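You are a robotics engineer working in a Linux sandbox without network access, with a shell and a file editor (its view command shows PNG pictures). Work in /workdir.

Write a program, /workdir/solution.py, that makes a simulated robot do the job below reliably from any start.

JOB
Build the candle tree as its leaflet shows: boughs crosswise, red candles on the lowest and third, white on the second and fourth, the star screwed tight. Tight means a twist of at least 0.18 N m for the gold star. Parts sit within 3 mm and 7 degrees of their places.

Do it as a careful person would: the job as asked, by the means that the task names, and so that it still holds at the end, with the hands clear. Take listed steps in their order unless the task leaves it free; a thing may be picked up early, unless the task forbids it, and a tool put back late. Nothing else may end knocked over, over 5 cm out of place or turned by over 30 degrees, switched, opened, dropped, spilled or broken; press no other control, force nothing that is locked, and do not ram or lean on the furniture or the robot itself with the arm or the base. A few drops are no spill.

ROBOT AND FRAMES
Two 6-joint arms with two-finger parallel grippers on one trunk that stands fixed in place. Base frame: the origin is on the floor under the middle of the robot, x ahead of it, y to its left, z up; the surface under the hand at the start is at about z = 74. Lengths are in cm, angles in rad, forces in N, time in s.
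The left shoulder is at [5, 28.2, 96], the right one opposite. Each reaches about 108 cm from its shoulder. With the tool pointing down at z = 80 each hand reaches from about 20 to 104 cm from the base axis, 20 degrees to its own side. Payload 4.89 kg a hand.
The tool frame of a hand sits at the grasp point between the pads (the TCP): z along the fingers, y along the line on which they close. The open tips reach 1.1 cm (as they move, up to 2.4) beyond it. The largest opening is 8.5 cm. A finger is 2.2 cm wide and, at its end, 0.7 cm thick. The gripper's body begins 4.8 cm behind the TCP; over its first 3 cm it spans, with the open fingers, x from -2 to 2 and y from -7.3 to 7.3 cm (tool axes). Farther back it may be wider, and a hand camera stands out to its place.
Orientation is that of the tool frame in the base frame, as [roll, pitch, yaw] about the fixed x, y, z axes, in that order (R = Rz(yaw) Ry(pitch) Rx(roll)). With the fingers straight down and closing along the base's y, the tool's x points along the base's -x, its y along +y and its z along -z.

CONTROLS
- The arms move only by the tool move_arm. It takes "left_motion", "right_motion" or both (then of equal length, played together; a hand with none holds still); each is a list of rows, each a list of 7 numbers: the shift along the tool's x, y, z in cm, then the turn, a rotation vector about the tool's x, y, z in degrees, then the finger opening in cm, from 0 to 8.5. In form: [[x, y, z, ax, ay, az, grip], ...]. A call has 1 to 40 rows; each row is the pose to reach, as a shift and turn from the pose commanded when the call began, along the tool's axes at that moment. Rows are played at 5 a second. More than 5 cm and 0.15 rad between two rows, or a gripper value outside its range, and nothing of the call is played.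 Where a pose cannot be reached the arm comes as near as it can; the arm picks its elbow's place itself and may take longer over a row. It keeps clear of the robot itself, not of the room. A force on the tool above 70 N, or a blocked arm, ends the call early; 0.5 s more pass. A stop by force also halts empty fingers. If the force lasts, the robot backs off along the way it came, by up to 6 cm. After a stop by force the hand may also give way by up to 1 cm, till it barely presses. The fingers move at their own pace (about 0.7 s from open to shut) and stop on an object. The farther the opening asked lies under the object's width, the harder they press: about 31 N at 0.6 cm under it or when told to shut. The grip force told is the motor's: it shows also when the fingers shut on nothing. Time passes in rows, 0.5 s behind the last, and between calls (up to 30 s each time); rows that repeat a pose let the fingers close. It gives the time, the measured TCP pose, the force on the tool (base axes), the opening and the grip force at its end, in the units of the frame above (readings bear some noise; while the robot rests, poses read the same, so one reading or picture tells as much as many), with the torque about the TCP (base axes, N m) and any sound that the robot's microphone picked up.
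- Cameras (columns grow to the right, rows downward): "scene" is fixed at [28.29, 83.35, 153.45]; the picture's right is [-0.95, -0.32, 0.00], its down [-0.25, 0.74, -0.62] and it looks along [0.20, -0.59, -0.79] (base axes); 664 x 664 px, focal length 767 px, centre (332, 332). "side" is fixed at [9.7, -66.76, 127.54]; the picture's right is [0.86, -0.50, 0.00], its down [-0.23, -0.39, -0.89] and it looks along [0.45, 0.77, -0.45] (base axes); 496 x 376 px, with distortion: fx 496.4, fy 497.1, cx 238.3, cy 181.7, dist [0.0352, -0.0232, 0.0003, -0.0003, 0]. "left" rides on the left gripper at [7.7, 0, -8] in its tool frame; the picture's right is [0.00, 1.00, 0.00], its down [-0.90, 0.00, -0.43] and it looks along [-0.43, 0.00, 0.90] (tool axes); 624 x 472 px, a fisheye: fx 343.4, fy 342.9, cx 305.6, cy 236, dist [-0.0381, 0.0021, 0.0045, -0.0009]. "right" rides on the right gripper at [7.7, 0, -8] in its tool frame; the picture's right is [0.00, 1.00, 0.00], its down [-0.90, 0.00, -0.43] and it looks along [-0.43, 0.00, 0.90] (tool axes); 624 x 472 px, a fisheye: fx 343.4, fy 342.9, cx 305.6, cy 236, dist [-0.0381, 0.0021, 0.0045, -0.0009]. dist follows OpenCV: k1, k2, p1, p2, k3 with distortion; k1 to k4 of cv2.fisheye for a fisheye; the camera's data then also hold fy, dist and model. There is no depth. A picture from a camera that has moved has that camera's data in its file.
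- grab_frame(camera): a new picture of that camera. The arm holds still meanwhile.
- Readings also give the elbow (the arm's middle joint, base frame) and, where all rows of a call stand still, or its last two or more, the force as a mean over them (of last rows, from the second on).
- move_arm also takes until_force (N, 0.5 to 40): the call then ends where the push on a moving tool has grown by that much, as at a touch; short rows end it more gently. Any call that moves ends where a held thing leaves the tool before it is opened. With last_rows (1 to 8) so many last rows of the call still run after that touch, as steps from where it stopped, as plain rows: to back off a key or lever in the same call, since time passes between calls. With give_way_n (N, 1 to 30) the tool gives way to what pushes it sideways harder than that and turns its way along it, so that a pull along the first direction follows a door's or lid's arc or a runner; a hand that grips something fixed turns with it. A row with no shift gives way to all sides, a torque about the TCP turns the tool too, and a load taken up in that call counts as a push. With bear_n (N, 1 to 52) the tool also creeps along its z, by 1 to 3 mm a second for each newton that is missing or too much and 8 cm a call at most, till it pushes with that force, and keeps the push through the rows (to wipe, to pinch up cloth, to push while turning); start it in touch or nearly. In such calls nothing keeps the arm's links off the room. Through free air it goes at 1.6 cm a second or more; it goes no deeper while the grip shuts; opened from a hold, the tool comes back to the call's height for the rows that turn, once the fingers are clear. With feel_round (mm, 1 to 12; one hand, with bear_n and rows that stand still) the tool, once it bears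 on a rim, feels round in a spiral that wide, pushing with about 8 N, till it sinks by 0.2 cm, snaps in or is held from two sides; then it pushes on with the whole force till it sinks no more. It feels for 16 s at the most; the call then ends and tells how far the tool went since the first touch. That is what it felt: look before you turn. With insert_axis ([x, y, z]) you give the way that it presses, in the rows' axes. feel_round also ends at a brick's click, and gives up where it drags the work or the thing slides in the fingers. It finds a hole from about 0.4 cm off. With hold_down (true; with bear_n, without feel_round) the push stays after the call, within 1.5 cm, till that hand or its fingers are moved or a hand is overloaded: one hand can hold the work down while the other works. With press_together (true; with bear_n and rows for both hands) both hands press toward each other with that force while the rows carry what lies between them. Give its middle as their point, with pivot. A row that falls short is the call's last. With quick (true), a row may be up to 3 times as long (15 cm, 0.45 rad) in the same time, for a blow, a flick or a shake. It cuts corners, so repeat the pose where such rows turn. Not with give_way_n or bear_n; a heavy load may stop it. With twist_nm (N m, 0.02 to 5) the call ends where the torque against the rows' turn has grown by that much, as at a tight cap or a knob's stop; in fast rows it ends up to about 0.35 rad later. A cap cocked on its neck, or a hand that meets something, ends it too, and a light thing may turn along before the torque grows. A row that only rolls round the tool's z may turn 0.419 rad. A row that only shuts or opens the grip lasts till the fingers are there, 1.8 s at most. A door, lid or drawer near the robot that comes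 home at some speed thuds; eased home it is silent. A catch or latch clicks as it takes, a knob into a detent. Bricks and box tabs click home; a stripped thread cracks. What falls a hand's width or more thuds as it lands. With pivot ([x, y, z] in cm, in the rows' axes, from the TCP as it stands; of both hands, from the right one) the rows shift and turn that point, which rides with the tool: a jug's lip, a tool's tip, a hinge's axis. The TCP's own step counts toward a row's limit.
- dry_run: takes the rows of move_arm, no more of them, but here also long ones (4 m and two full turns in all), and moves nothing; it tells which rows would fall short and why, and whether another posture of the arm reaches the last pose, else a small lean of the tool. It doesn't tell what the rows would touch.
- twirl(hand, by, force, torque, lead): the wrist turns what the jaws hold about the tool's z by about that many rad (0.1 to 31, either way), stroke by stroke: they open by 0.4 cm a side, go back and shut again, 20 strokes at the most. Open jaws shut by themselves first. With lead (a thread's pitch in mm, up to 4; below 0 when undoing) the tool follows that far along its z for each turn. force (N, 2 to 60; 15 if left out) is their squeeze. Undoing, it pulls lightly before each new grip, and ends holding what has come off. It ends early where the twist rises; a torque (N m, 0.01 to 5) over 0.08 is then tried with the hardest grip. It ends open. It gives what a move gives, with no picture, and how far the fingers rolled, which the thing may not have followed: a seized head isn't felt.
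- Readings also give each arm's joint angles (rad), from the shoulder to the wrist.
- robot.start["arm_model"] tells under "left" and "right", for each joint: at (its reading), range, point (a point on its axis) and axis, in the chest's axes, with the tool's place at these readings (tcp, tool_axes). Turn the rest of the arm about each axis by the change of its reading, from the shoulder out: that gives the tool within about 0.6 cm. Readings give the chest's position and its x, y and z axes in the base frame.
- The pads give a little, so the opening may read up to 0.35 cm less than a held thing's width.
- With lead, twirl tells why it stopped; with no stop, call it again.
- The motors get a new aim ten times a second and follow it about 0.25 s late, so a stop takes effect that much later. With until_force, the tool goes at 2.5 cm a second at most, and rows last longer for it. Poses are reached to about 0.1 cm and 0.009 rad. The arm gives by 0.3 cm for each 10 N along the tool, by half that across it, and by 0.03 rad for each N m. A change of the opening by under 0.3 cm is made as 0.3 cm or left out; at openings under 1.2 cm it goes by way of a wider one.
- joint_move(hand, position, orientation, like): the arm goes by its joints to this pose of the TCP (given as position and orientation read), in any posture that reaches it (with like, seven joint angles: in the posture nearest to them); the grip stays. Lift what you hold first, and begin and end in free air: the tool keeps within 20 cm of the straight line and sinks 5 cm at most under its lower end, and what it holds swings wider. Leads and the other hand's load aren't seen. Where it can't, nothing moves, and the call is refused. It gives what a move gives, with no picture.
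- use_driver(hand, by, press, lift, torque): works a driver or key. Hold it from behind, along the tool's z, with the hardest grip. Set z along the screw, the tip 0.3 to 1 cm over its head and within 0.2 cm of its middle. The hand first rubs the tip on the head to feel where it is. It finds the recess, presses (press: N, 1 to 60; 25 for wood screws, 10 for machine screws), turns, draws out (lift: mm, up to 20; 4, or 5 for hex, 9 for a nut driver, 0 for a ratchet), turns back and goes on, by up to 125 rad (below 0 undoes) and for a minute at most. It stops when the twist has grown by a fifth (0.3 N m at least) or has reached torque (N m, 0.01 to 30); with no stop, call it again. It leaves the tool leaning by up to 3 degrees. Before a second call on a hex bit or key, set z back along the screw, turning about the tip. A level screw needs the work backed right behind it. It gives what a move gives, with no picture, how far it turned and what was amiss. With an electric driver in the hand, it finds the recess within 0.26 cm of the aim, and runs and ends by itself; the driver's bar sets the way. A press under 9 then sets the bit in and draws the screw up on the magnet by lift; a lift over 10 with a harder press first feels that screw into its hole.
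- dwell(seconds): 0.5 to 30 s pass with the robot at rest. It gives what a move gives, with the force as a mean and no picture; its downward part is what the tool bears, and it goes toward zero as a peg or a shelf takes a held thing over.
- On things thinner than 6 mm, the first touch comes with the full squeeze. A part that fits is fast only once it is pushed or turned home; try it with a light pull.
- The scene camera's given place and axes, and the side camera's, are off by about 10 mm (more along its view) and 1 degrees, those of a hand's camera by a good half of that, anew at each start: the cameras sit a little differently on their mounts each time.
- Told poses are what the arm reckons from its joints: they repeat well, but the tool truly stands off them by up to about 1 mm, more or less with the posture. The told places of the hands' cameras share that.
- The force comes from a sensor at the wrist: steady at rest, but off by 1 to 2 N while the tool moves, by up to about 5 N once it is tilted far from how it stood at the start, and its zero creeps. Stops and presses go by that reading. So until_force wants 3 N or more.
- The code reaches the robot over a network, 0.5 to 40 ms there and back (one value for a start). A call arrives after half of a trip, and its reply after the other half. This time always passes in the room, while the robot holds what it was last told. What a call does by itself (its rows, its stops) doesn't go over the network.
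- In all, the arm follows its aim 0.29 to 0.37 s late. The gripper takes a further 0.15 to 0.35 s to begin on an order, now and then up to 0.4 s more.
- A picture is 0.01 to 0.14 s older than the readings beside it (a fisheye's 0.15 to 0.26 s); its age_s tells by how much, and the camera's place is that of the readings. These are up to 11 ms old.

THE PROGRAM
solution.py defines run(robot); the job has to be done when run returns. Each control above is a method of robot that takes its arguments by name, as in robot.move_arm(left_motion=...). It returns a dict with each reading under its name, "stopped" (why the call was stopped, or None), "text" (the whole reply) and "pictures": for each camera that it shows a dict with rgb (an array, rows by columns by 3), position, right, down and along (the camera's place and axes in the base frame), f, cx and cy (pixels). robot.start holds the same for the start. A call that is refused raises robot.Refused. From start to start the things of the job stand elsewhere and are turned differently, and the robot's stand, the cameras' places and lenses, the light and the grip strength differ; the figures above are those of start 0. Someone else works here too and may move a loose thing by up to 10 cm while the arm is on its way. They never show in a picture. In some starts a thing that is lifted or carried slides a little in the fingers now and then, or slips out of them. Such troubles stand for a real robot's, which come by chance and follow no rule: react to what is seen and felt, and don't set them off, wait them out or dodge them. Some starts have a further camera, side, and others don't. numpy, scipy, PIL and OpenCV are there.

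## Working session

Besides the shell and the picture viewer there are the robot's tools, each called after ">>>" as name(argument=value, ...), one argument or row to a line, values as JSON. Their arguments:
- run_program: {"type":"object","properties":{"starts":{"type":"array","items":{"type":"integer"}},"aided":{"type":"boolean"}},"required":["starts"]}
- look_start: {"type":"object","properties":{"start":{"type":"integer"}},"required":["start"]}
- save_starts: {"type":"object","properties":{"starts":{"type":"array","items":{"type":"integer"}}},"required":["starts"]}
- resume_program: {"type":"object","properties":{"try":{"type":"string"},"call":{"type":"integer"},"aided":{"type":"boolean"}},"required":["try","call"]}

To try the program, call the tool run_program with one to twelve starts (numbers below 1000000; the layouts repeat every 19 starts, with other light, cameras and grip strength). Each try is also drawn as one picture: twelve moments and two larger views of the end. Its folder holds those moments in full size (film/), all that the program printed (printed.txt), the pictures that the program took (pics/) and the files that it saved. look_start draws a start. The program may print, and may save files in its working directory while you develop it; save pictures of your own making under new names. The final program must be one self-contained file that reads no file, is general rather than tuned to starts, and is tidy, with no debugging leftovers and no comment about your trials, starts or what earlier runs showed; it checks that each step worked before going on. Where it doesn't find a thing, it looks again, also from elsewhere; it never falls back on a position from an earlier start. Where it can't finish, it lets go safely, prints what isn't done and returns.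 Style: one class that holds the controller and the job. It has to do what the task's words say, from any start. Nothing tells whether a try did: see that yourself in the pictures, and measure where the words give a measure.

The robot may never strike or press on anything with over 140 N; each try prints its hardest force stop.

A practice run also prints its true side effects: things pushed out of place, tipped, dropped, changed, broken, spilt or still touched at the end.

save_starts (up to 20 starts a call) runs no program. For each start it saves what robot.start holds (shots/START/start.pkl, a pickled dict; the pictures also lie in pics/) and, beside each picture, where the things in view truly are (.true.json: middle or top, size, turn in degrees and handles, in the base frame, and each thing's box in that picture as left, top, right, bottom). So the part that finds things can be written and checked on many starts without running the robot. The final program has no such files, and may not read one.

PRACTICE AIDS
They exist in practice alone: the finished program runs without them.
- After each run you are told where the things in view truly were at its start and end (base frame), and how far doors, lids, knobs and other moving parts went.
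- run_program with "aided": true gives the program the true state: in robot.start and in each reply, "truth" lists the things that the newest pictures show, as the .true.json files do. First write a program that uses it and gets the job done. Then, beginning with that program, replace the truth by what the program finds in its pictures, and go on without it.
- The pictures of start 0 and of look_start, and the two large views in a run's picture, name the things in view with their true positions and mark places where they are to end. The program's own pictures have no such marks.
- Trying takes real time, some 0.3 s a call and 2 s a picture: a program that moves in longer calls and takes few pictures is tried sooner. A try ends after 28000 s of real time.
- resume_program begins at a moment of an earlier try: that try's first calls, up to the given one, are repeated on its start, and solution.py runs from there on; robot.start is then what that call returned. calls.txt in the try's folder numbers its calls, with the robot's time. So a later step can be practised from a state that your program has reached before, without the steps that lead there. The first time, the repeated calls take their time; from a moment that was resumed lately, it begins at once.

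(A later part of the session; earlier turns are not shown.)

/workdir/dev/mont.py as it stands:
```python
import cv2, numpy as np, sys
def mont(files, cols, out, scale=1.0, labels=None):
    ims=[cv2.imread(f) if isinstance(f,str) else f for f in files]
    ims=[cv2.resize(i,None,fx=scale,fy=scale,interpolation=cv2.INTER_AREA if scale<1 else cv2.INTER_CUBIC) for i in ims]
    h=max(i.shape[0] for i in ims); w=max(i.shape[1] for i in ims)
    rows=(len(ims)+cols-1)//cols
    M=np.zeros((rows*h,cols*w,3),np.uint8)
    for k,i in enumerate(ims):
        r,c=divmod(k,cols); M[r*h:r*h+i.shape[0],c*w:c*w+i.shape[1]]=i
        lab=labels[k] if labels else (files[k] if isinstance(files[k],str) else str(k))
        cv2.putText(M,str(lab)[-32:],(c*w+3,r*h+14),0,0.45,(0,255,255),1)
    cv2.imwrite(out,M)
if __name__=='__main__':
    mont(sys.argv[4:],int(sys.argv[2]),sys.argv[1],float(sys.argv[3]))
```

View /workdir/dev/m1.png

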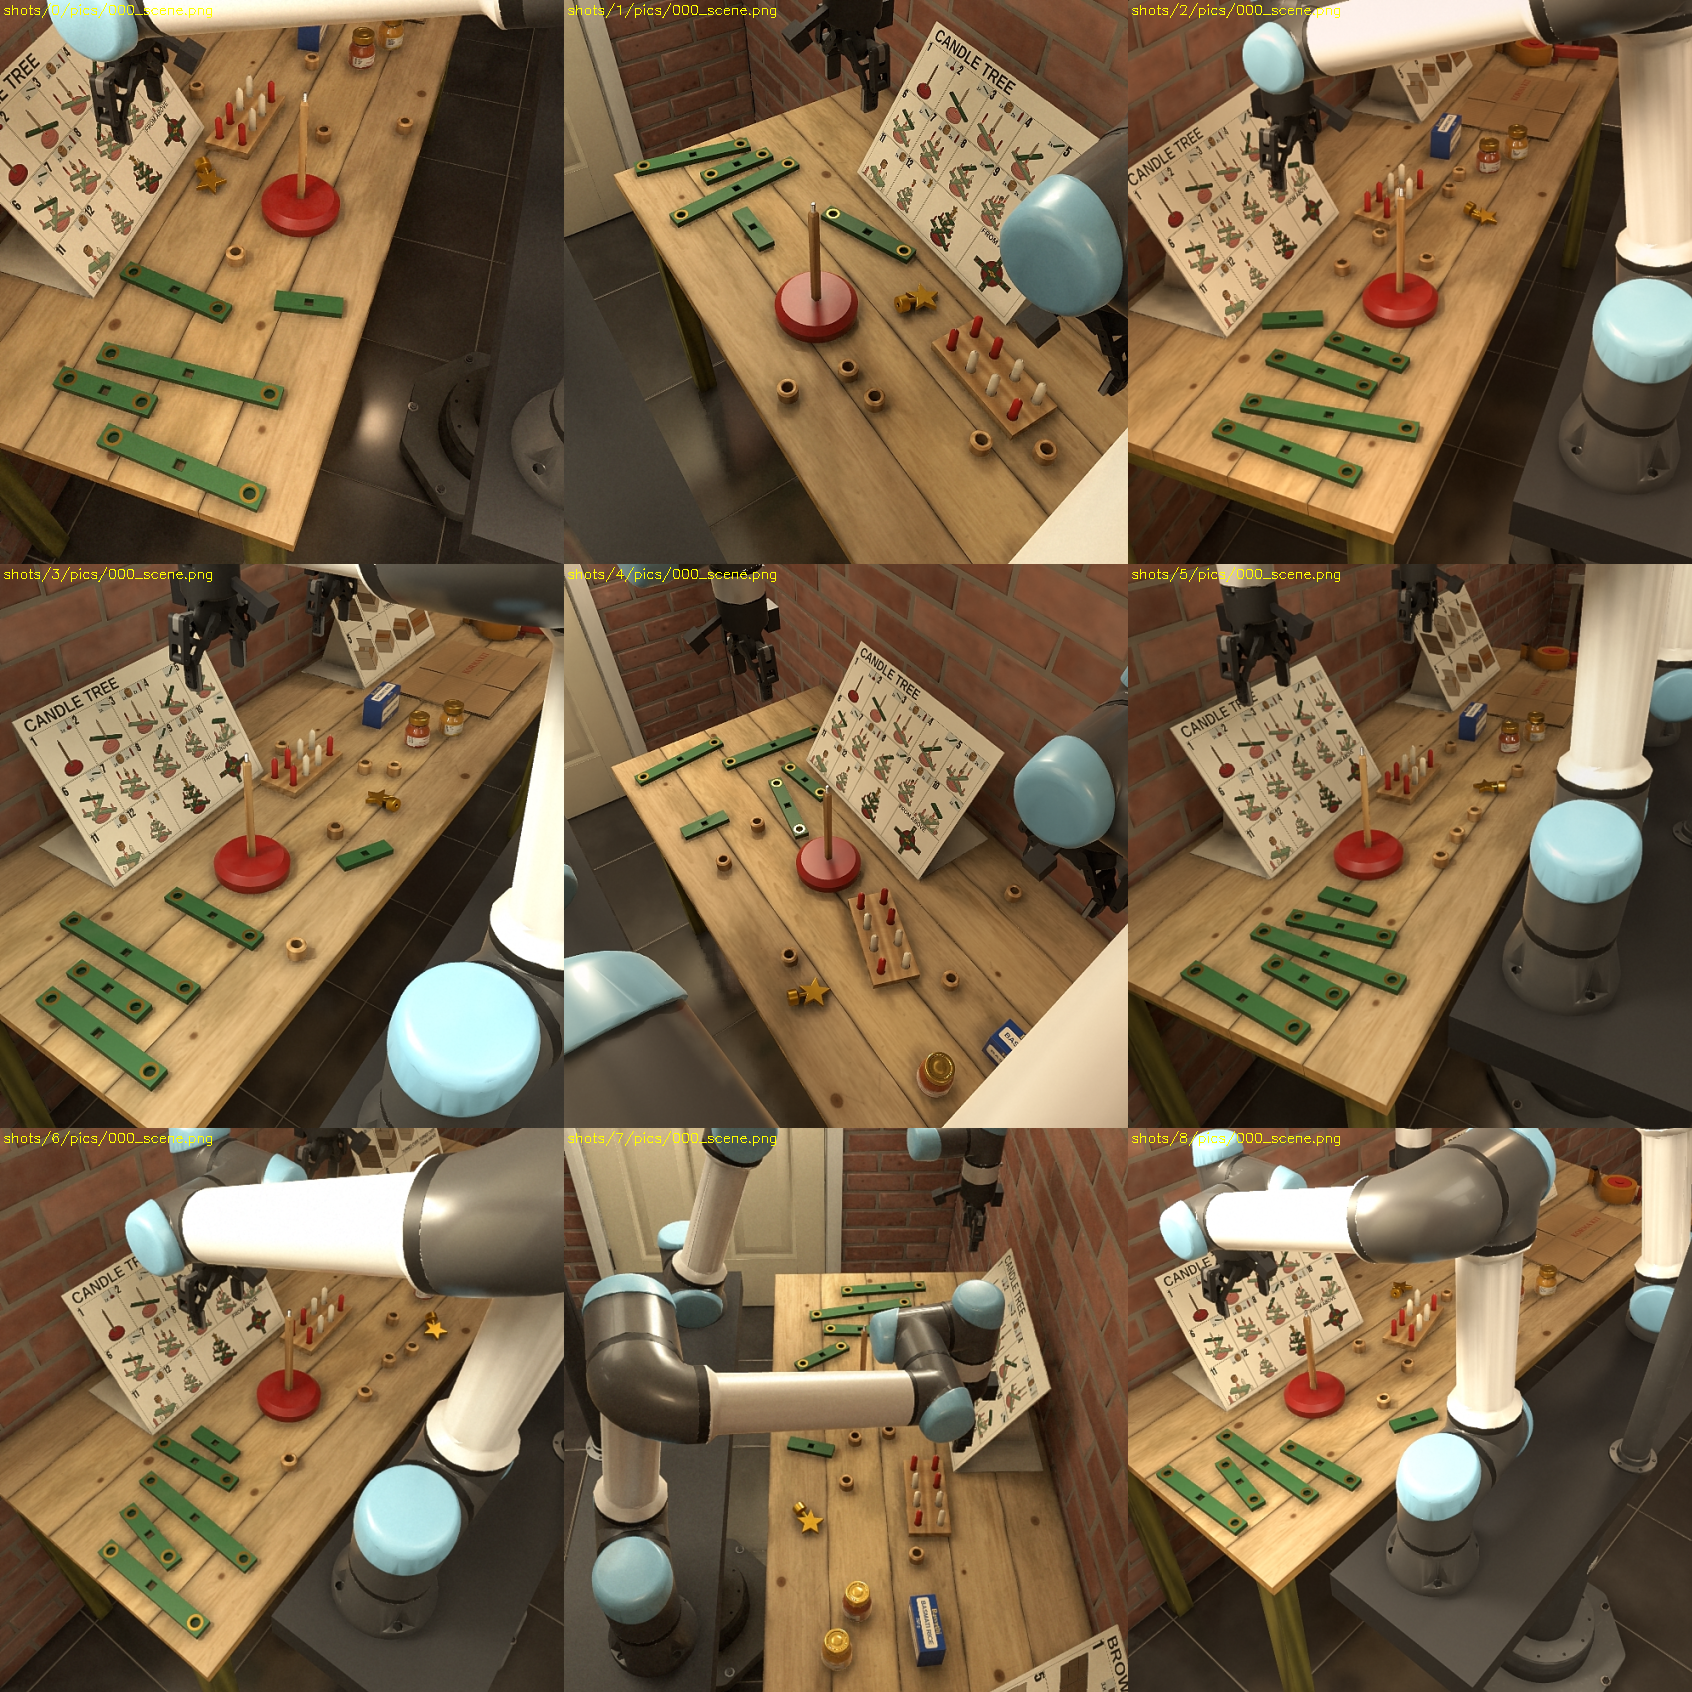

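View /workdir/dev/m2.png

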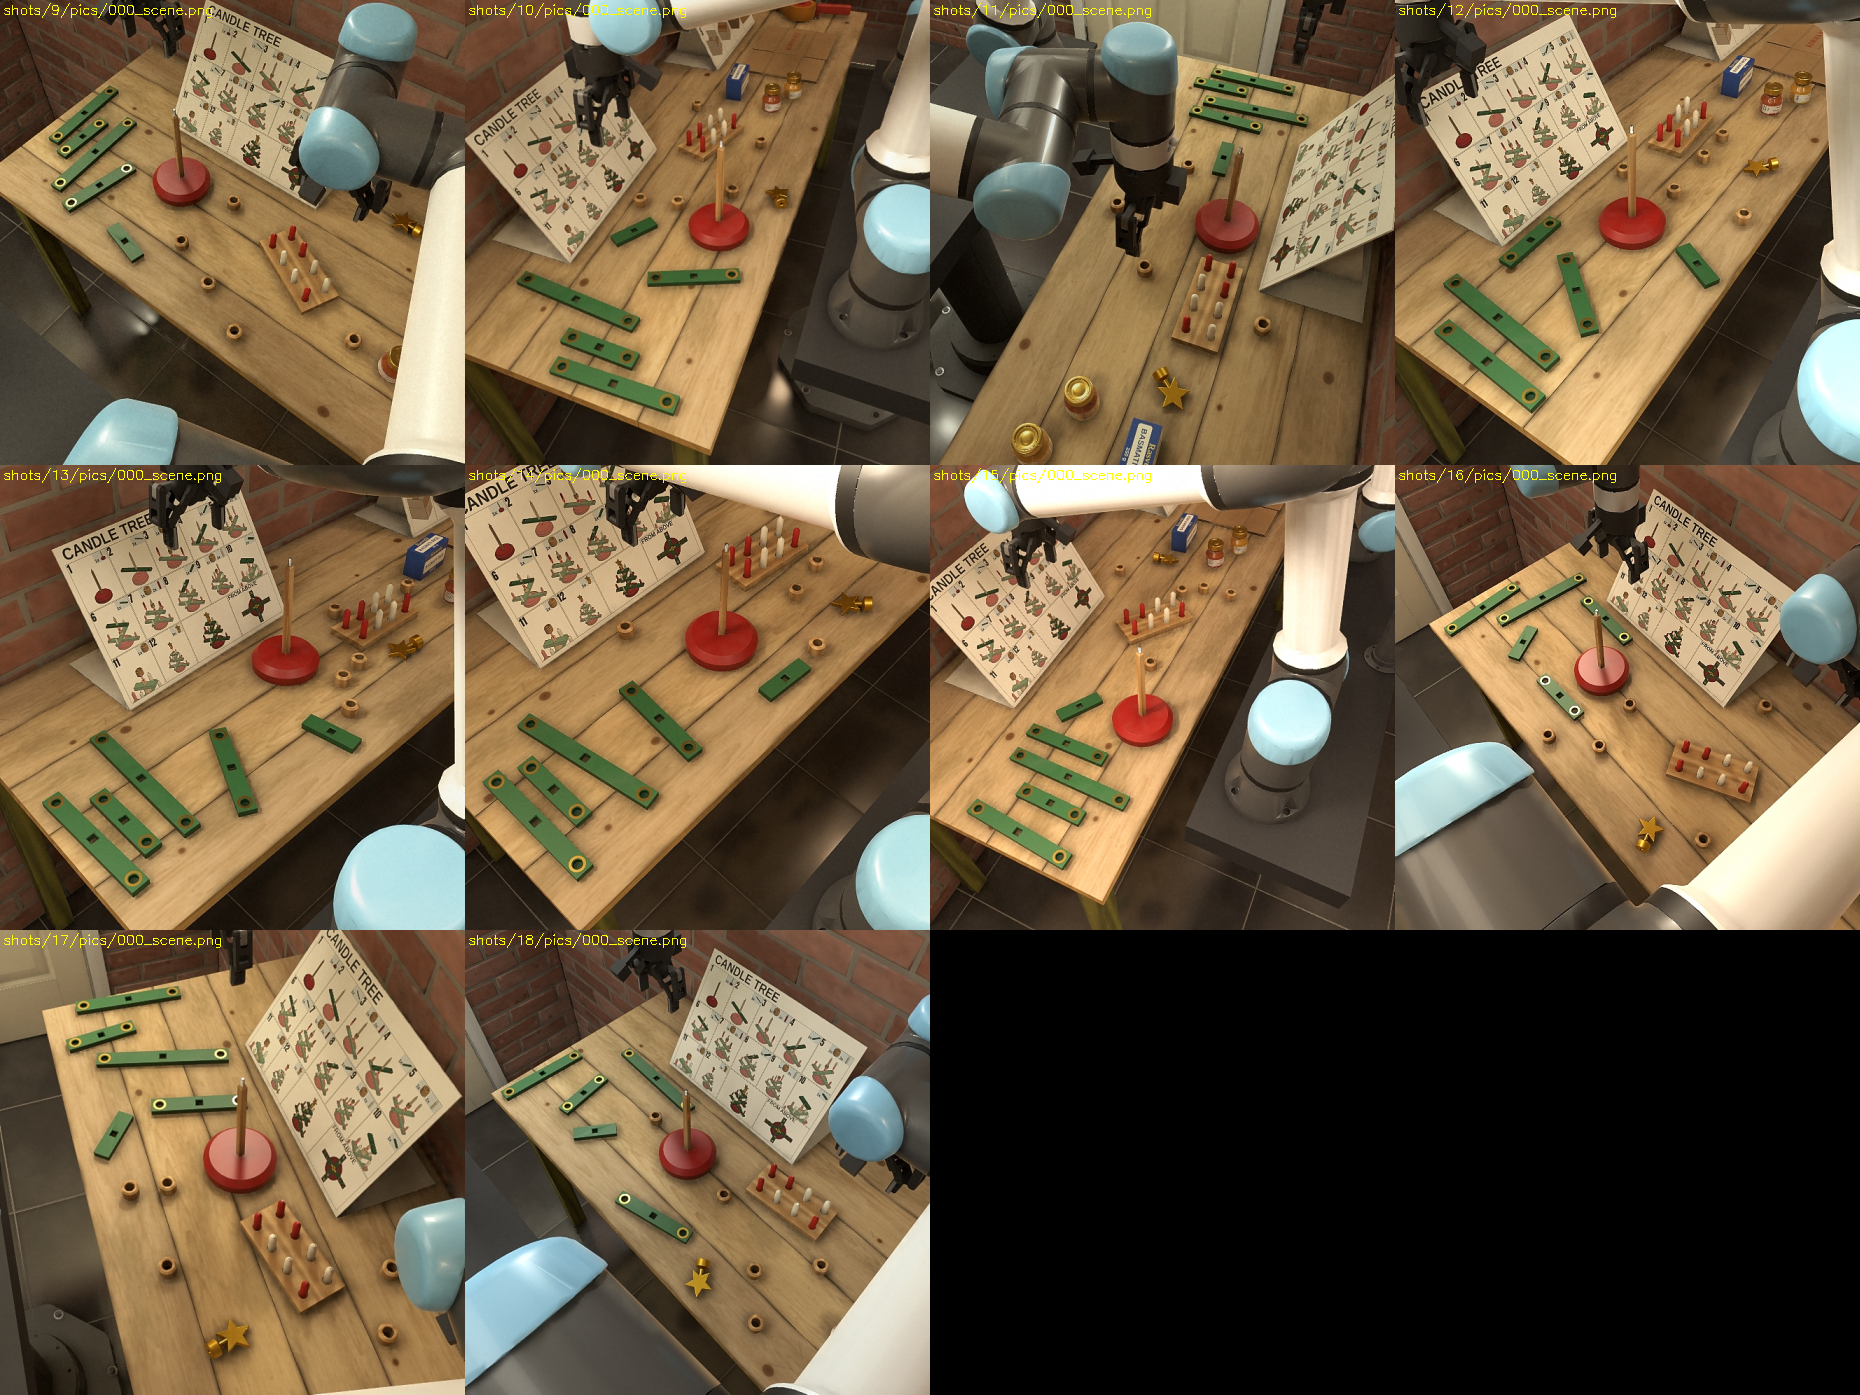

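```bash
cd /workdir; cat > dev/cam.py <<'E'
import numpy as np, cv2, json
class Cam:
    def __init__(s,p):
        s.p=np.array(p['position'],float); s.R=np.array([p['right'],p['down'],p['along']],float)
        s.fx=p['f']; s.fy=p.get('fy',p['f']); s.cx=p['cx']; s.cy=p['cy']; s.k=np.array(p.get('dist',[0,0,0,0,0])); s.fish=p.get('model')=='fisheye'
    def proj(s,X):
        q=(np.asarray(X,float)-s.p)@s.R.T
        if s.fish:
            r=np.hypot(q[...,0],q[...,1])+1e-12; t=np.arctan2(r,q[...,2]); k=s.k
            d=t*(1+k[0]*t**2+k[1]*t**4+k[2]*t**6+k[3]*t**8)/r
        else: d=1/q[...,2]
        return np.stack([s.cx+s.fx*q[...,0]*d,s.cy+s.fy*q[...,1]*d],-1)
    def ray(s,uv):
        uv=np.asarray(uv,float); x=(uv[...,0]-s.cx)/s.fx; y=(uv[...,1]-s.cy)/s.fy
        if s.fish:
            r=np.hypot(x,y)+1e-12; t=r.copy(); k=s.k
            for _ in range(8): t=r/(1+k[0]*t**2+k[1]*t**4+k[2]*t**6+k[3]*t**8)
            d=np.stack([x/r*np.sin(t),y/r*np.sin(t),np.cos(t)],-1)
        else:
            d=np.stack([x,y,np.ones_like(x)],-1); d/=np.linalg.norm(d,axis=-1,keepdims=True)
        return d@s.R
    def hit(s,uv,z):
        d=s.ray(uv); return s.p+d*((z-s.p[2])/d[...,2])[...,None]
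def load(f):
    c=Cam(json.load(open(f.replace('.png','.json')))); c.im=cv2.imread(f); return c
def tri(pairs):
    A=np.zeros((3,3)); b=np.zeros(3)
    for c,uv in pairs:
        d=c.ray(uv); M=np.eye(3)-np.outer(d,d); A+=M; b+=M@c.p
    return np.linalg.solve(A,b)
E
python3 - <<'E'
import sys; sys.path.insert(0,'dev')
from cam import *
l=load('shots/0/pics/000_left.png'); s=load('shots/0/pics/000_scene.png'); r=load('shots/0/pics/000_right.png'); sd=load('shots/0/pics/000_side.png')
print(l.hit([[60,218],[424,214],[158,155],[125,180]],74.3))
print(s.hit([[110,348],[240,150],[345,645],[0,520],[530,60]],74))
print(r.hit([[300,392],[200,390],[300,44],[175,292],[255,290]],74))
s=load('shots/3/pics/000_scene.png'); sd=load('shots/3/pics/000_side.png')
E
python3 dev/mont.py dev/m1.png 3 1 shots/{1,3,4}/pics/000_left.png shots/{1,3,4}/pics/000_right.png shots/{1,3,4}/pics/000_side.png
```

```text
[[73.48737783 -7.94089017 74.3       ]
 [73.37475944 37.14414191 74.3       ]
 [66.59247094  8.57879522 74.3       ]
 [69.12199678  3.92318165 74.3       ]]
[[ 74.89947147  35.7539967   74.        ]
 [ 74.7139391   -6.85950293  74.        ]
 [ 34.43050844  61.24667889  74.        ]
 [ 74.70254097  60.85925507  74.        ]
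 [ 34.53049094 -47.80689871  74.        ]]
[[ 95.31390276 -30.40209632  74.        ]
 [ 96.45532884 -51.28889638  74.        ]
 [ 34.8127859  -29.98996238  74.        ]
 [ 71.01811026 -50.64566711  74.        ]
 [ 70.12280498 -37.11354983  74.        ]]
```

View /workdir/dev/m1.png

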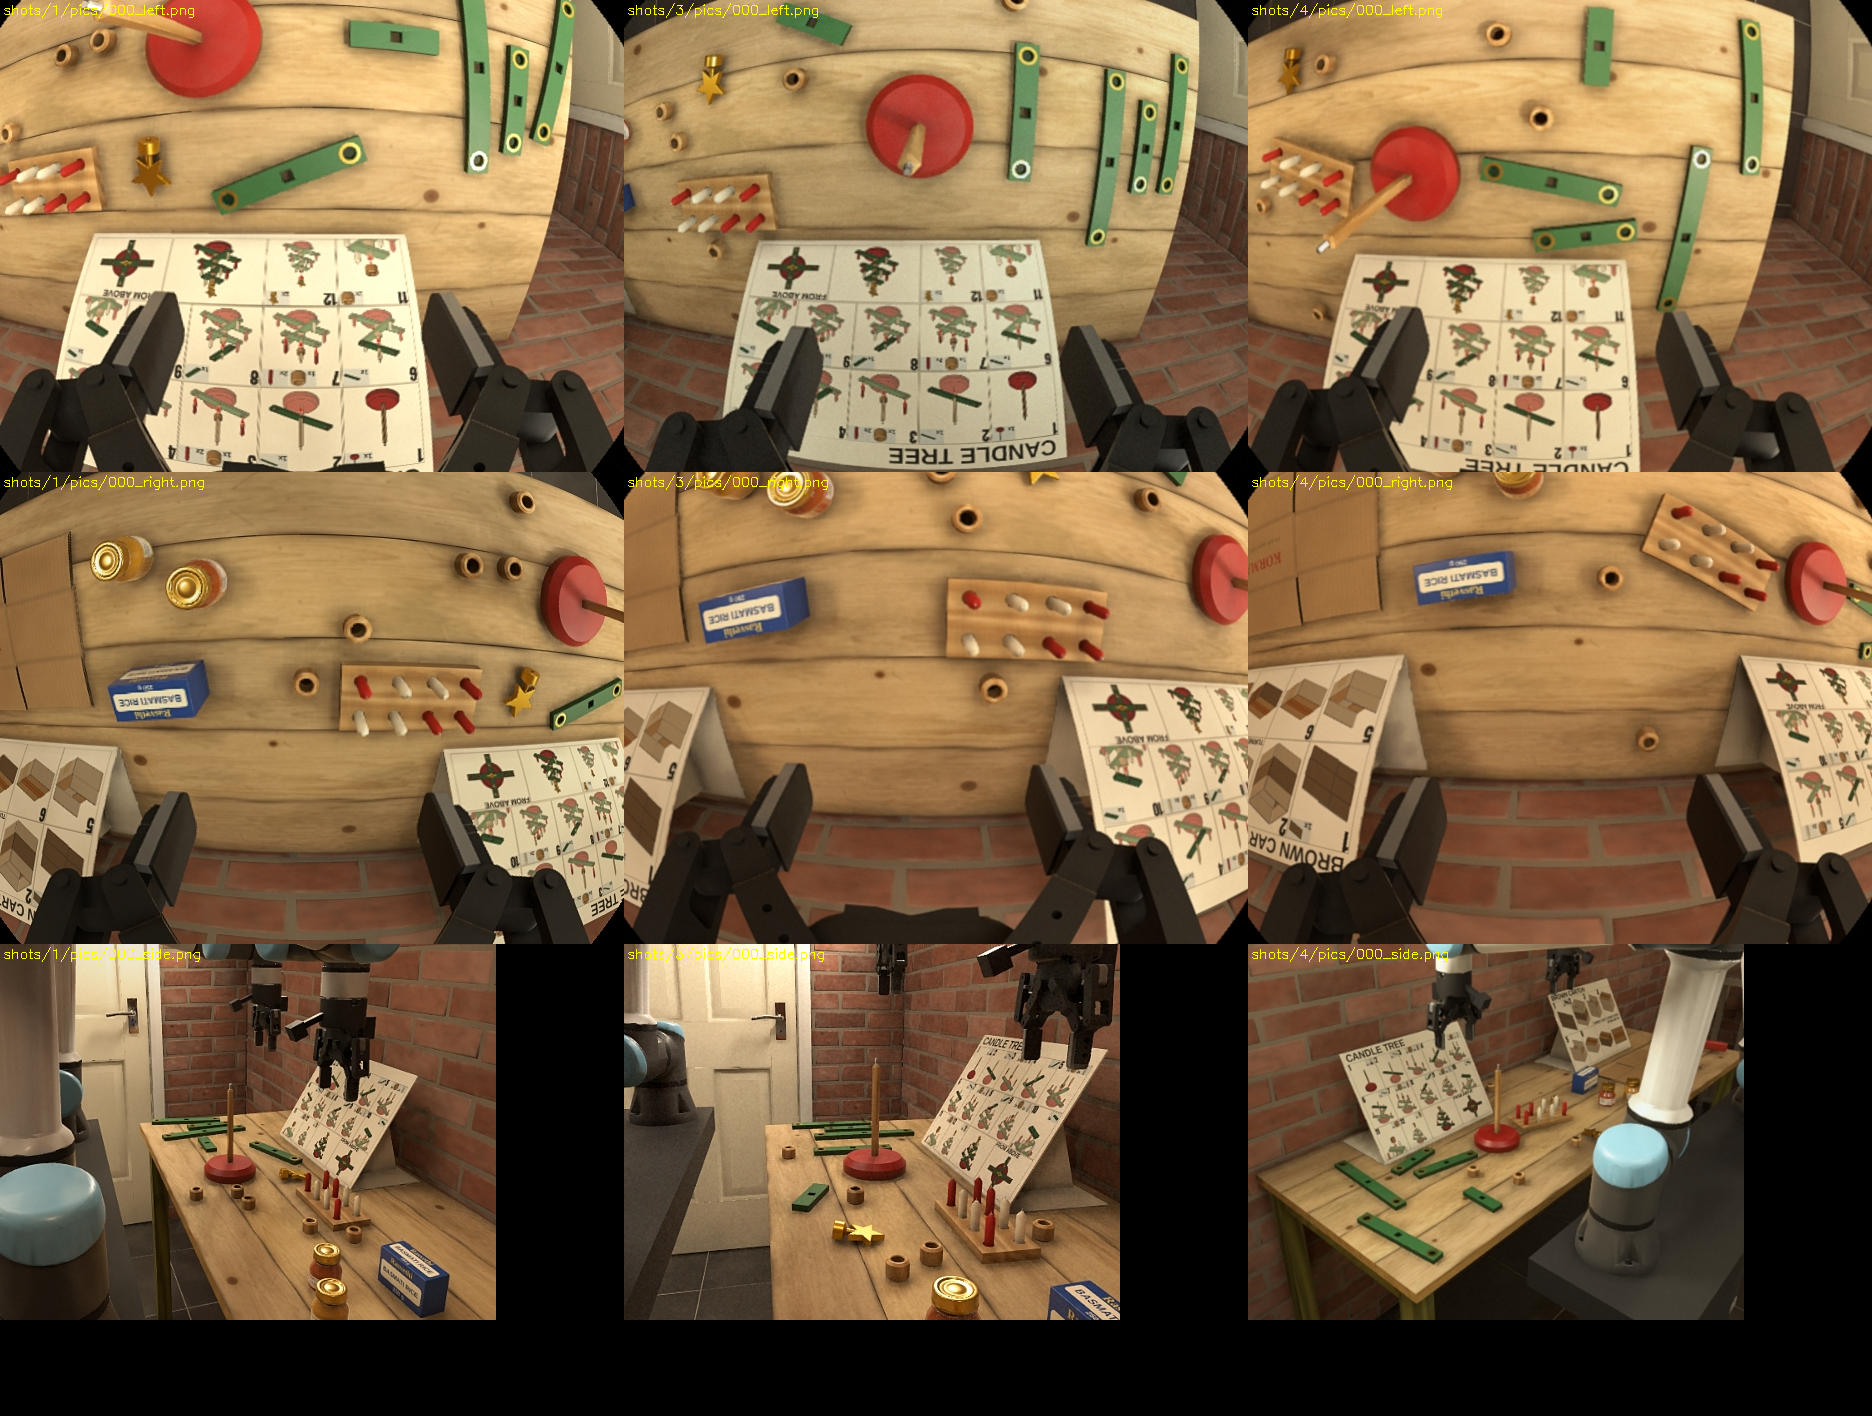

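```bash
cd /workdir; cat > dev/base.py <<'E'
import numpy as np, cv2, pickle
from scipy.spatial.transform import Rotation as Rot
DOWN=np.diag([-1.,1.,-1.])
def rz(d): return Rot.from_euler('z',d,degrees=True).as_matrix()
def ry(d): return Rot.from_euler('y',d,degrees=True).as_matrix()
def rx(d): return Rot.from_euler('x',d,degrees=True).as_matrix()
class B:
    def __init__(s,robot):
        s.r=robot; s.last=robot.start; s.g={h:min(8.5,s.last[h+'_width']) for h in('left','right')}
    def pose(s,h):
        return np.array(s.last[h+'_position']),Rot.from_euler('xyz',s.last[h+'_orientation']).as_matrix()
    def go(s,h,p=None,R=None,g=None,step=4,**kw):
        p0,R0=s.pose(h)
        p=p0 if p is None else np.array(p,float); R=R0 if R is None else R
        if g is not None: s.g[h]=g
        d=R0.T@(p-p0); w=Rot.from_matrix(R0.T@R).as_rotvec()
        n=int(max(1,np.ceil(np.linalg.norm(d)/step),np.ceil(np.linalg.norm(w)/0.13)))
        rows=[[*map(float,d*k/n),*map(float,np.degrees(w)*k/n),s.g[h]] for k in range(1,n+1)]
        s.last=s.r.move_arm(**{h+'_motion':rows},**kw)
        p1,R1=s.pose(h)
        print(h,'->',p.round(2),'err',(p1-p).round(2),np.degrees(Rot.from_matrix(R.T@R1).as_rotvec()).round(2),s.last['stopped'],s.last[h+'_ft_force'],s.last[h+'_width'],list(s.last.get('pictures',{})),s.last['clock'])
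        return s.last
    def look(s,h,target,dist,R):
        cam=np.array(target)-dist*(R@np.array([-0.43,0,0.903]))
        s.go(h,cam-R@np.array([7.7,0,-8]),R)
        return s.r.grab_frame(camera=h)
E
cat dev/base.py > solution.py; cat >> solution.py <<'E'
def run(robot):
    b=B(robot)
    print([a for a in dir(robot) if not a.startswith('__')])
    print(robot.start.get('truth'))
    R=ry(-30)@DOWN
    r=b.go('left',[64,24,106]); print(r['text']); print(r.keys())
    for y in (27,15,3):
        for (x,z) in ((84,91),(79,82.5)):
            r=b.look('left',[x,y,z],18,R)
    print(r['text']); print(r.keys())
    b.go('left',[64,10,112],DOWN)
    b.go('left',[50.3,9.1,102],DOWN); r=robot.grab_frame(camera='left'); print(r.get('truth'))
    b.go('left',[56,35,105],DOWN)
    b.go('left',[56.3,23.2,82],rz(-60)@DOWN); r=robot.grab_frame(camera='left'); print(r.get('truth'))
    b.go('left',[62.6,32.1,82],DOWN); r=robot.grab_frame(camera='left'); print(r.get('truth'))
    b.go('left',[50,45,105],DOWN)
    b.go('right',[62,-9,105],rz(90)@DOWN)
    b.go('right',[66.5,-9,86],rz(90)@DOWN); r=robot.grab_frame(camera='right'); print(r.get('truth'))
    b.go('right',[66.5,7,86],rz(90)@DOWN); r=robot.grab_frame(camera='right'); print(r.get('truth'))
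    b.go('right',[66.5,7,80],rz(90)@DOWN); r=robot.grab_frame(camera='right'); print(r.get('truth'))
    robot.grab_frame(camera='scene'); robot.grab_frame(camera='side')
E
```

```text
(no output)
```

>>> run_program(
  starts=[0],
  aided=true,
)

```text
start 0: the program ran to its end; ended at 31 s after 31 calls; force stops 0; side effects: none; picture: runs/002_start0/film.png
truly, at the start (base frame, cm): red tree stand middle [50.3, 9.1, 85.5], turned 103.0 degrees; longest green bough middle [54.9, 44.5, 74.6], turned 3.0 degrees; red candle middle [64.8, -1.9, 77.3], turned 87.0 degrees; red candle middle [69.0, -6.6, 77.3], turned 87.0 degrees; wooden bead middle [56.3, 23.2, 75.2], turned 64.0 degrees; long green bough middle [50.7, 56.7, 74.6], turned -4.0 degrees; white candle middle [64.3, -10.9, 77.3], turned 87.0 degrees; white candle middle [68.5, -15.6, 77.3], turned 87.0 degrees; wooden bead middle [38.4, -16.8, 75.2], turned 76.0 degrees; middle green bough middle [62.6, 32.1, 74.6], turned -8.0 degrees; red candle middle [64.0, -15.4, 77.3], turned 87.0 degrees; red candle middle [69.3, -2.1, 77.3], turned 87.0 degrees; wooden bead middle [79.0, -14.2, 75.2], turned -139.0 degrees; short green bough middle [64.3, 50.5, 74.6], turned 0.0 degrees; white candle middle [64.5, -6.4, 77.3], turned 87.0 degrees; white candle middle [68.8, -11.1, 77.3], turned 87.0 degrees
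truly, at the end (base frame, cm): red tree stand middle [50.3, 9.1, 85.5], turned 103.0 degrees; longest green bough middle [54.9, 44.5, 74.6], turned 3.0 degrees; red candle middle [64.8, -1.9, 77.3], turned 87.0 degrees; red candle middle [69.0, -6.6, 77.3], turned 87.0 degrees; wooden bead middle [56.3, 23.2, 75.2], turned 64.0 degrees; long green bough middle [50.7, 56.7, 74.6], turned -4.0 degrees; white candle middle [64.3, -10.9, 77.3], turned 87.0 degrees; white candle middle [68.5, -15.6, 77.3], turned 87.0 degrees; wooden bead middle [38.4, -16.8, 75.2], turned 76.0 degrees; middle green bough middle [62.6, 32.1, 74.6], turned -8.0 degrees; red candle middle [64.0, -15.4, 77.3], turned 87.0 degrees; red candle middle [69.3, -2.1, 77.3], turned 87.0 degrees; wooden bead middle [79.0, -14.2, 75.2], turned -139.0 degrees; short green bough middle [64.3, 50.5, 74.6], turned 0.0 degrees; white candle middle [64.5, -6.4, 77.3], turned 87.0 degrees; white candle middle [68.8, -11.1, 77.3], turned 87.0 degrees
tre': [64.5, -6.4, 77.3], 'size': [1.3, 1.3, 5.4], 'yaw': 87.0, 'tilt': 0, 'foot_top_z': [74.6, 80.0]}, {'name': 'white candle', 'centre': [68.8, -11.1, 77.3], 'size': [1.3, 1.3, 5.4], 'yaw': 87.0, 'tilt': 0, 'foot_top_z': [74.6, 80.0]}]
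right -> [66.5  7.  80. ] err [-0.05  0.01  0.01] [-0.03 -0.11  0.13] None [-1.1, -0.1, -0.2] 8.53 [] 31.1
[{'name': 'red tree stand', 'centre': [50.3, 9.1, 85.5], 'size': [13.0, 13.0, 23.1], 'yaw': 103.0, 'tilt': 0, 'foot_top_z': [74.0, 97.1]}, {'name': 'longest green bough', 'centre': [54.9, 44.5, 74.6], 'size': [26.0, 3.0, 1.2], 'yaw': 3.0, 'tilt': 0, 'foot_top_z': [74.0, 75.2]}, {'name': 'red candle', 'centre': [64.8, -1.9, 77.3], 'size': [1.3, 1.3, 5.4], 'yaw': 87.0, 'tilt': 0, 'foot_top_z': [74.6, 80.0]}, {'name': 'red candle', 'centre': [69.0, -6.6, 77.3], 'size': [1.3, 1.3, 5.4], 'yaw': 87.0, 'tilt': 0, 'foot_top_z': [74.6, 80.0]}, {'name': 'wooden bead', 'centre': [56.3, 23.2, 75.2], 'size': [3.0, 3.0, 2.5], 'yaw': 64.0, 'tilt': 0, 'foot_top_z': [74.0, 76.5]}, {'name': 'long green bough', 'centre': [50.7, 56.7, 74.6], 'size': [22.0, 3.0, 1.2], 'yaw': -4.0, 'tilt': 0, 'foot_top_z': [74.0, 75.2]}, {'name': 'white candle', 'centre': [64.3, -10.9, 77.3], 'size': [1.3, 1.3, 5.4], 'yaw': 87.0, 'tilt': 0, 'foot_top_z': [74.6, 80.0]}, {'name': 'white candle', 'centre': [68.5, -15.6, 77.3], 'size': [1.3, 1.3, 5.4], 'yaw': 87.0, 'tilt': 0, 'foot_top_z': [74.6, 80.0]}, {'name': 'wooden bead', 'centre': [38.4, -16.8, 75.2], 'size': [3.0, 3.0, 2.5], 'yaw': 76.0, 'tilt': 0, 'foot_top_z': [74.0, 76.5]}, {'name': 'middle green bough', 'centre': [62.6, 32.1, 74.6], 'size': [18.0, 3.0, 1.2], 'yaw': -8.0, 'tilt': 0, 'foot_top_z': [74.0, 75.2]}, {'name': 'red candle', 'centre': [64.0, -15.4, 77.3], 'size': [1.3, 1.3, 5.4], 'yaw': 87.0, 'tilt': 0, 'foot_top_z': [74.6, 80.0]}, {'name': 'red candle', 'centre': [69.3, -2.1, 77.3], 'size': [1.3, 1.3, 5.4], 'yaw': 87.0, 'tilt': 0, 'foot_top_z': [74.6, 80.0]}, {'name': 'wooden bead', 'centre': [79.0, -14.2, 75.2], 'size': [3.0, 3.0, 2.5],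 'yaw': -139.0, 'tilt': 0, 'foot_top_z': [74.0, 76.5]}, {'name': 'short green bough', 'centre': [64.3, 50.5, 74.6], 'size': [14.0, 3.0, 1.2], 'yaw': 0.0, 'tilt': 0, 'foot_top_z': [74.0, 75.2]}, {'name': 'white candle', 'centre': [64.5, -6.4, 77.3], 'size': [1.3, 1.3, 5.4], 'yaw': 87.0, 'tilt': 0, 'foot_top_z': [74.6, 80.0]}, {'name': 'white candle', 'centre': [68.8, -11.1, 77.3], 'size': [1.3, 1.3, 5.4], 'yaw': 87.0, 'tilt': 0, 'foot_top_z': [74.6, 80.0]}]
```

```bash
cd /workdir; ls -R runs/002_start0 | head -70 | tr '\n' ' '; cut -c1-400 runs/002_start0/printed.txt | grep -v "^\[{"; head -5 runs/002_start0/calls.txt | cut -c1-200
python3 - <<'E'
import sys,glob; sys.path.insert(0,'dev')
from mont import *
f=sorted(glob.glob('runs/002_start0/pics/*.png'))
f=[x for x in f if '/000_' not in x]
mont([cv2.imread(x)[::-1,::-1] for x in f[:6]],2,'dev/m1.png',1.4)
mont(f[6:12],2,'dev/m2.png',1.4)
E
```

```text
runs/002_start0: calls.txt film film.png pics printed.txt solution.py  runs/002_start0/film: 00_0s.png 01_6s.png 02_6s.png 03_12s.png 04_12s.png 05_19s.png 06_19s.png 07_27s.png 08_27s.png 09_31s.png 10_31s.png 11_31s.png  runs/002_start0/pics: 000_left.json 000_left.png 000_right.json 000_right.png 000_scene.json 000_scene.png 000_side.json 000_side.png 003_left.json 003_left.png 005_left.json 005_left.png 008_left.json 008_left.png 010_left.json 010_left.png 012_left.json 012_left.png 014_left.json 014_left.png 018_left.json 018_left.png 022_left.json 022_left.png 024_left.json 024_left.png 029_right.json 029_right.png 031_right.json 031_right.png 033_right.json 033_right.png 034_scene.json 034_scene.png 035_side.json 035_side.png ['Refused', '_answer', '_n', 'start']
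left -> [ 64.  24. 106.] err [0.04 0.   0.03] [-0.   -0.11  0.  ] None [0.3, -0.4, -0.2] 8.53 [] 1.1
clock: 1.1
left_position: [64.04, 24.0, 106.03]
left_orientation: [-3.141, 0.002, -3.14]
left_ft_force: [0.3, -0.4, -0.2]
left_ft_torque: [0.07, 0.05, 0.0]
left_width: 8.53
left_finger_force: 0.0
left_joint angles: [0.079, 0.253, 0.0, 1.496, 1.751, 1.571, 0.08]
left_elbow: [16.5, 40.51, 137.12]
right_position: [47.77, -29.3, 109.6]
right_orientation: [3.14, 0.0, -3.141]
right_ft_force: [-0.8, 0.0, -0.6]
right_ft_torque: [-0.02, -0.12, 0.02]
right_width: 8.53
right_finger_force: 0.1
right_joint angles: [-0.017, -0.176, 0.0, 1.85, 1.674, 1.569, -0.017]
right_elbow: [-1.41, -41.2, 137.8]
left joints allow a turn about the tool's z of: [3.142, -2.967]
chest position: [0.0, -0.02, 95.99]
chest axes: [[1.0, 0.0, 0.0001], [0.0, 1.0, 0.0], [-0.0001, 0.0, 1.0]]
dict_keys(['stopped', 'text', 'clock', 'left_position', 'left_orientation', 'left_ft_force', 'left_ft_torque', 'left_width', 'left_finger_force', 'left_joint angles', 'left_elbow', 'right_position', 'right_orientation', 'right_ft_force', 'right_ft_torque', 'right_width', 'right_finger_force', 'right_joint angles', 'right_elbow', "left joints allow a turn about the tool's z of", 'chest position', '
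left -> [79.84 27.   98.13] err [-0.08 -0.03 -0.11] [-0.1   0.32 -0.02] None [0.8, 0.5, -0.5] 8.53 [] 3.0
left -> [74.84 27.   89.63] err [ 0.06 -0.01  0.03] [-0.07 -0.02  0.03] None [0.9, 0.7, -0.4] 8.53 [] 4.3
left -> [79.84 15.   98.13] err [-0.01  0.01  0.02] [ 0.16 -0.31  0.23] None [0.8, 0.3, -0.7] 8.53 [] 5.8
left -> [74.84 15.   89.63] err [-0.06 -0.03  0.09] [ 0.13  0.03 -0.23] None [1.0, 0.5, -0.5] 8.53 [] 7.2
left -> [79.84  3.   98.13] err [-0.07 -0.05 -0.04] [ 0.05  0.21 -0.28] None [0.8, 1.0, -0.5] 8.53 [] 8.7
left -> [74.84  3.   89.63] err [0.07 0.13 0.02] [-0.25 -0.2   0.43] None [1.1, 0.9, -0.2] 8.53 [] 10.1
taken
dict_keys(['stopped', 'text', 'taken', 'truth', 'pictures'])
left -> [ 64.  10. 112.] err [-0.01  0.01 -0.06] [0.32 0.   0.09] None [0.2, 0.2, 0.0] 8.53 [] 12.2
left -> [ 50.3   9.1 102. ] err [0.07 0.01 0.02] [-0.21  0.17  0.09] None [0.4, 0.2, 0.2] 8.53 [] 13.9
left -> [ 56.  35. 105.] err [-0.15  0.05  0.  ] [ 0.09 -0.23 -0.21] None [0.3, -0.3, 0.3] 8.53 [] 16.0
left -> [56.3 23.2 82. ] err [-0.03  0.   -0.07] [0.09 0.11 0.02] None [0.1, 0.1, 0.5] 8.53 [] 18.5
left -> [62.6 32.1 82. ] err [0.01 0.02 0.02] [0.21 0.23 0.03] None [0.0, -0.2, 0.0] 8.53 [] 21.1
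left -> [ 50.  45. 105.] err [-0.15 -0.2   0.02] [-0.21 -0.11  0.09] None [0.3, -0.3, -0.3] 8.53 [] 23.4
right -> [ 62.  -9. 105.] err [ 0.01  0.01 -0.01] [-0.09  0.29  0.01] None [-0.4, -0.4, -0.6] 8.53 [] 26.7
right -> [66.5 -9.  86. ] err [0.02 0.01 0.04] [-0.02 -0.29  0.07] None [-0.4, 0.4, -0.3] 8.53 [] 28.4
right -> [66.5  7.  86. ] err [ 0.02  0.06 -0.06] [-0.03 -0.    0.13] None [-1.0, -0.3, -0.8] 8.53 [] 29.9
right -> [66.5  7.  80. ] err [-0.05  0.01  0.01] [-0.03 -0.11  0.13] None [-1.1, -0.1, -0.2] 8.53 [] 31.1
1 1.1 s move_arm
2 3.0 s move_arm
3 3.0 s grab_frame
4 4.3 s move_arm
5 4.3 s grab_frame
```

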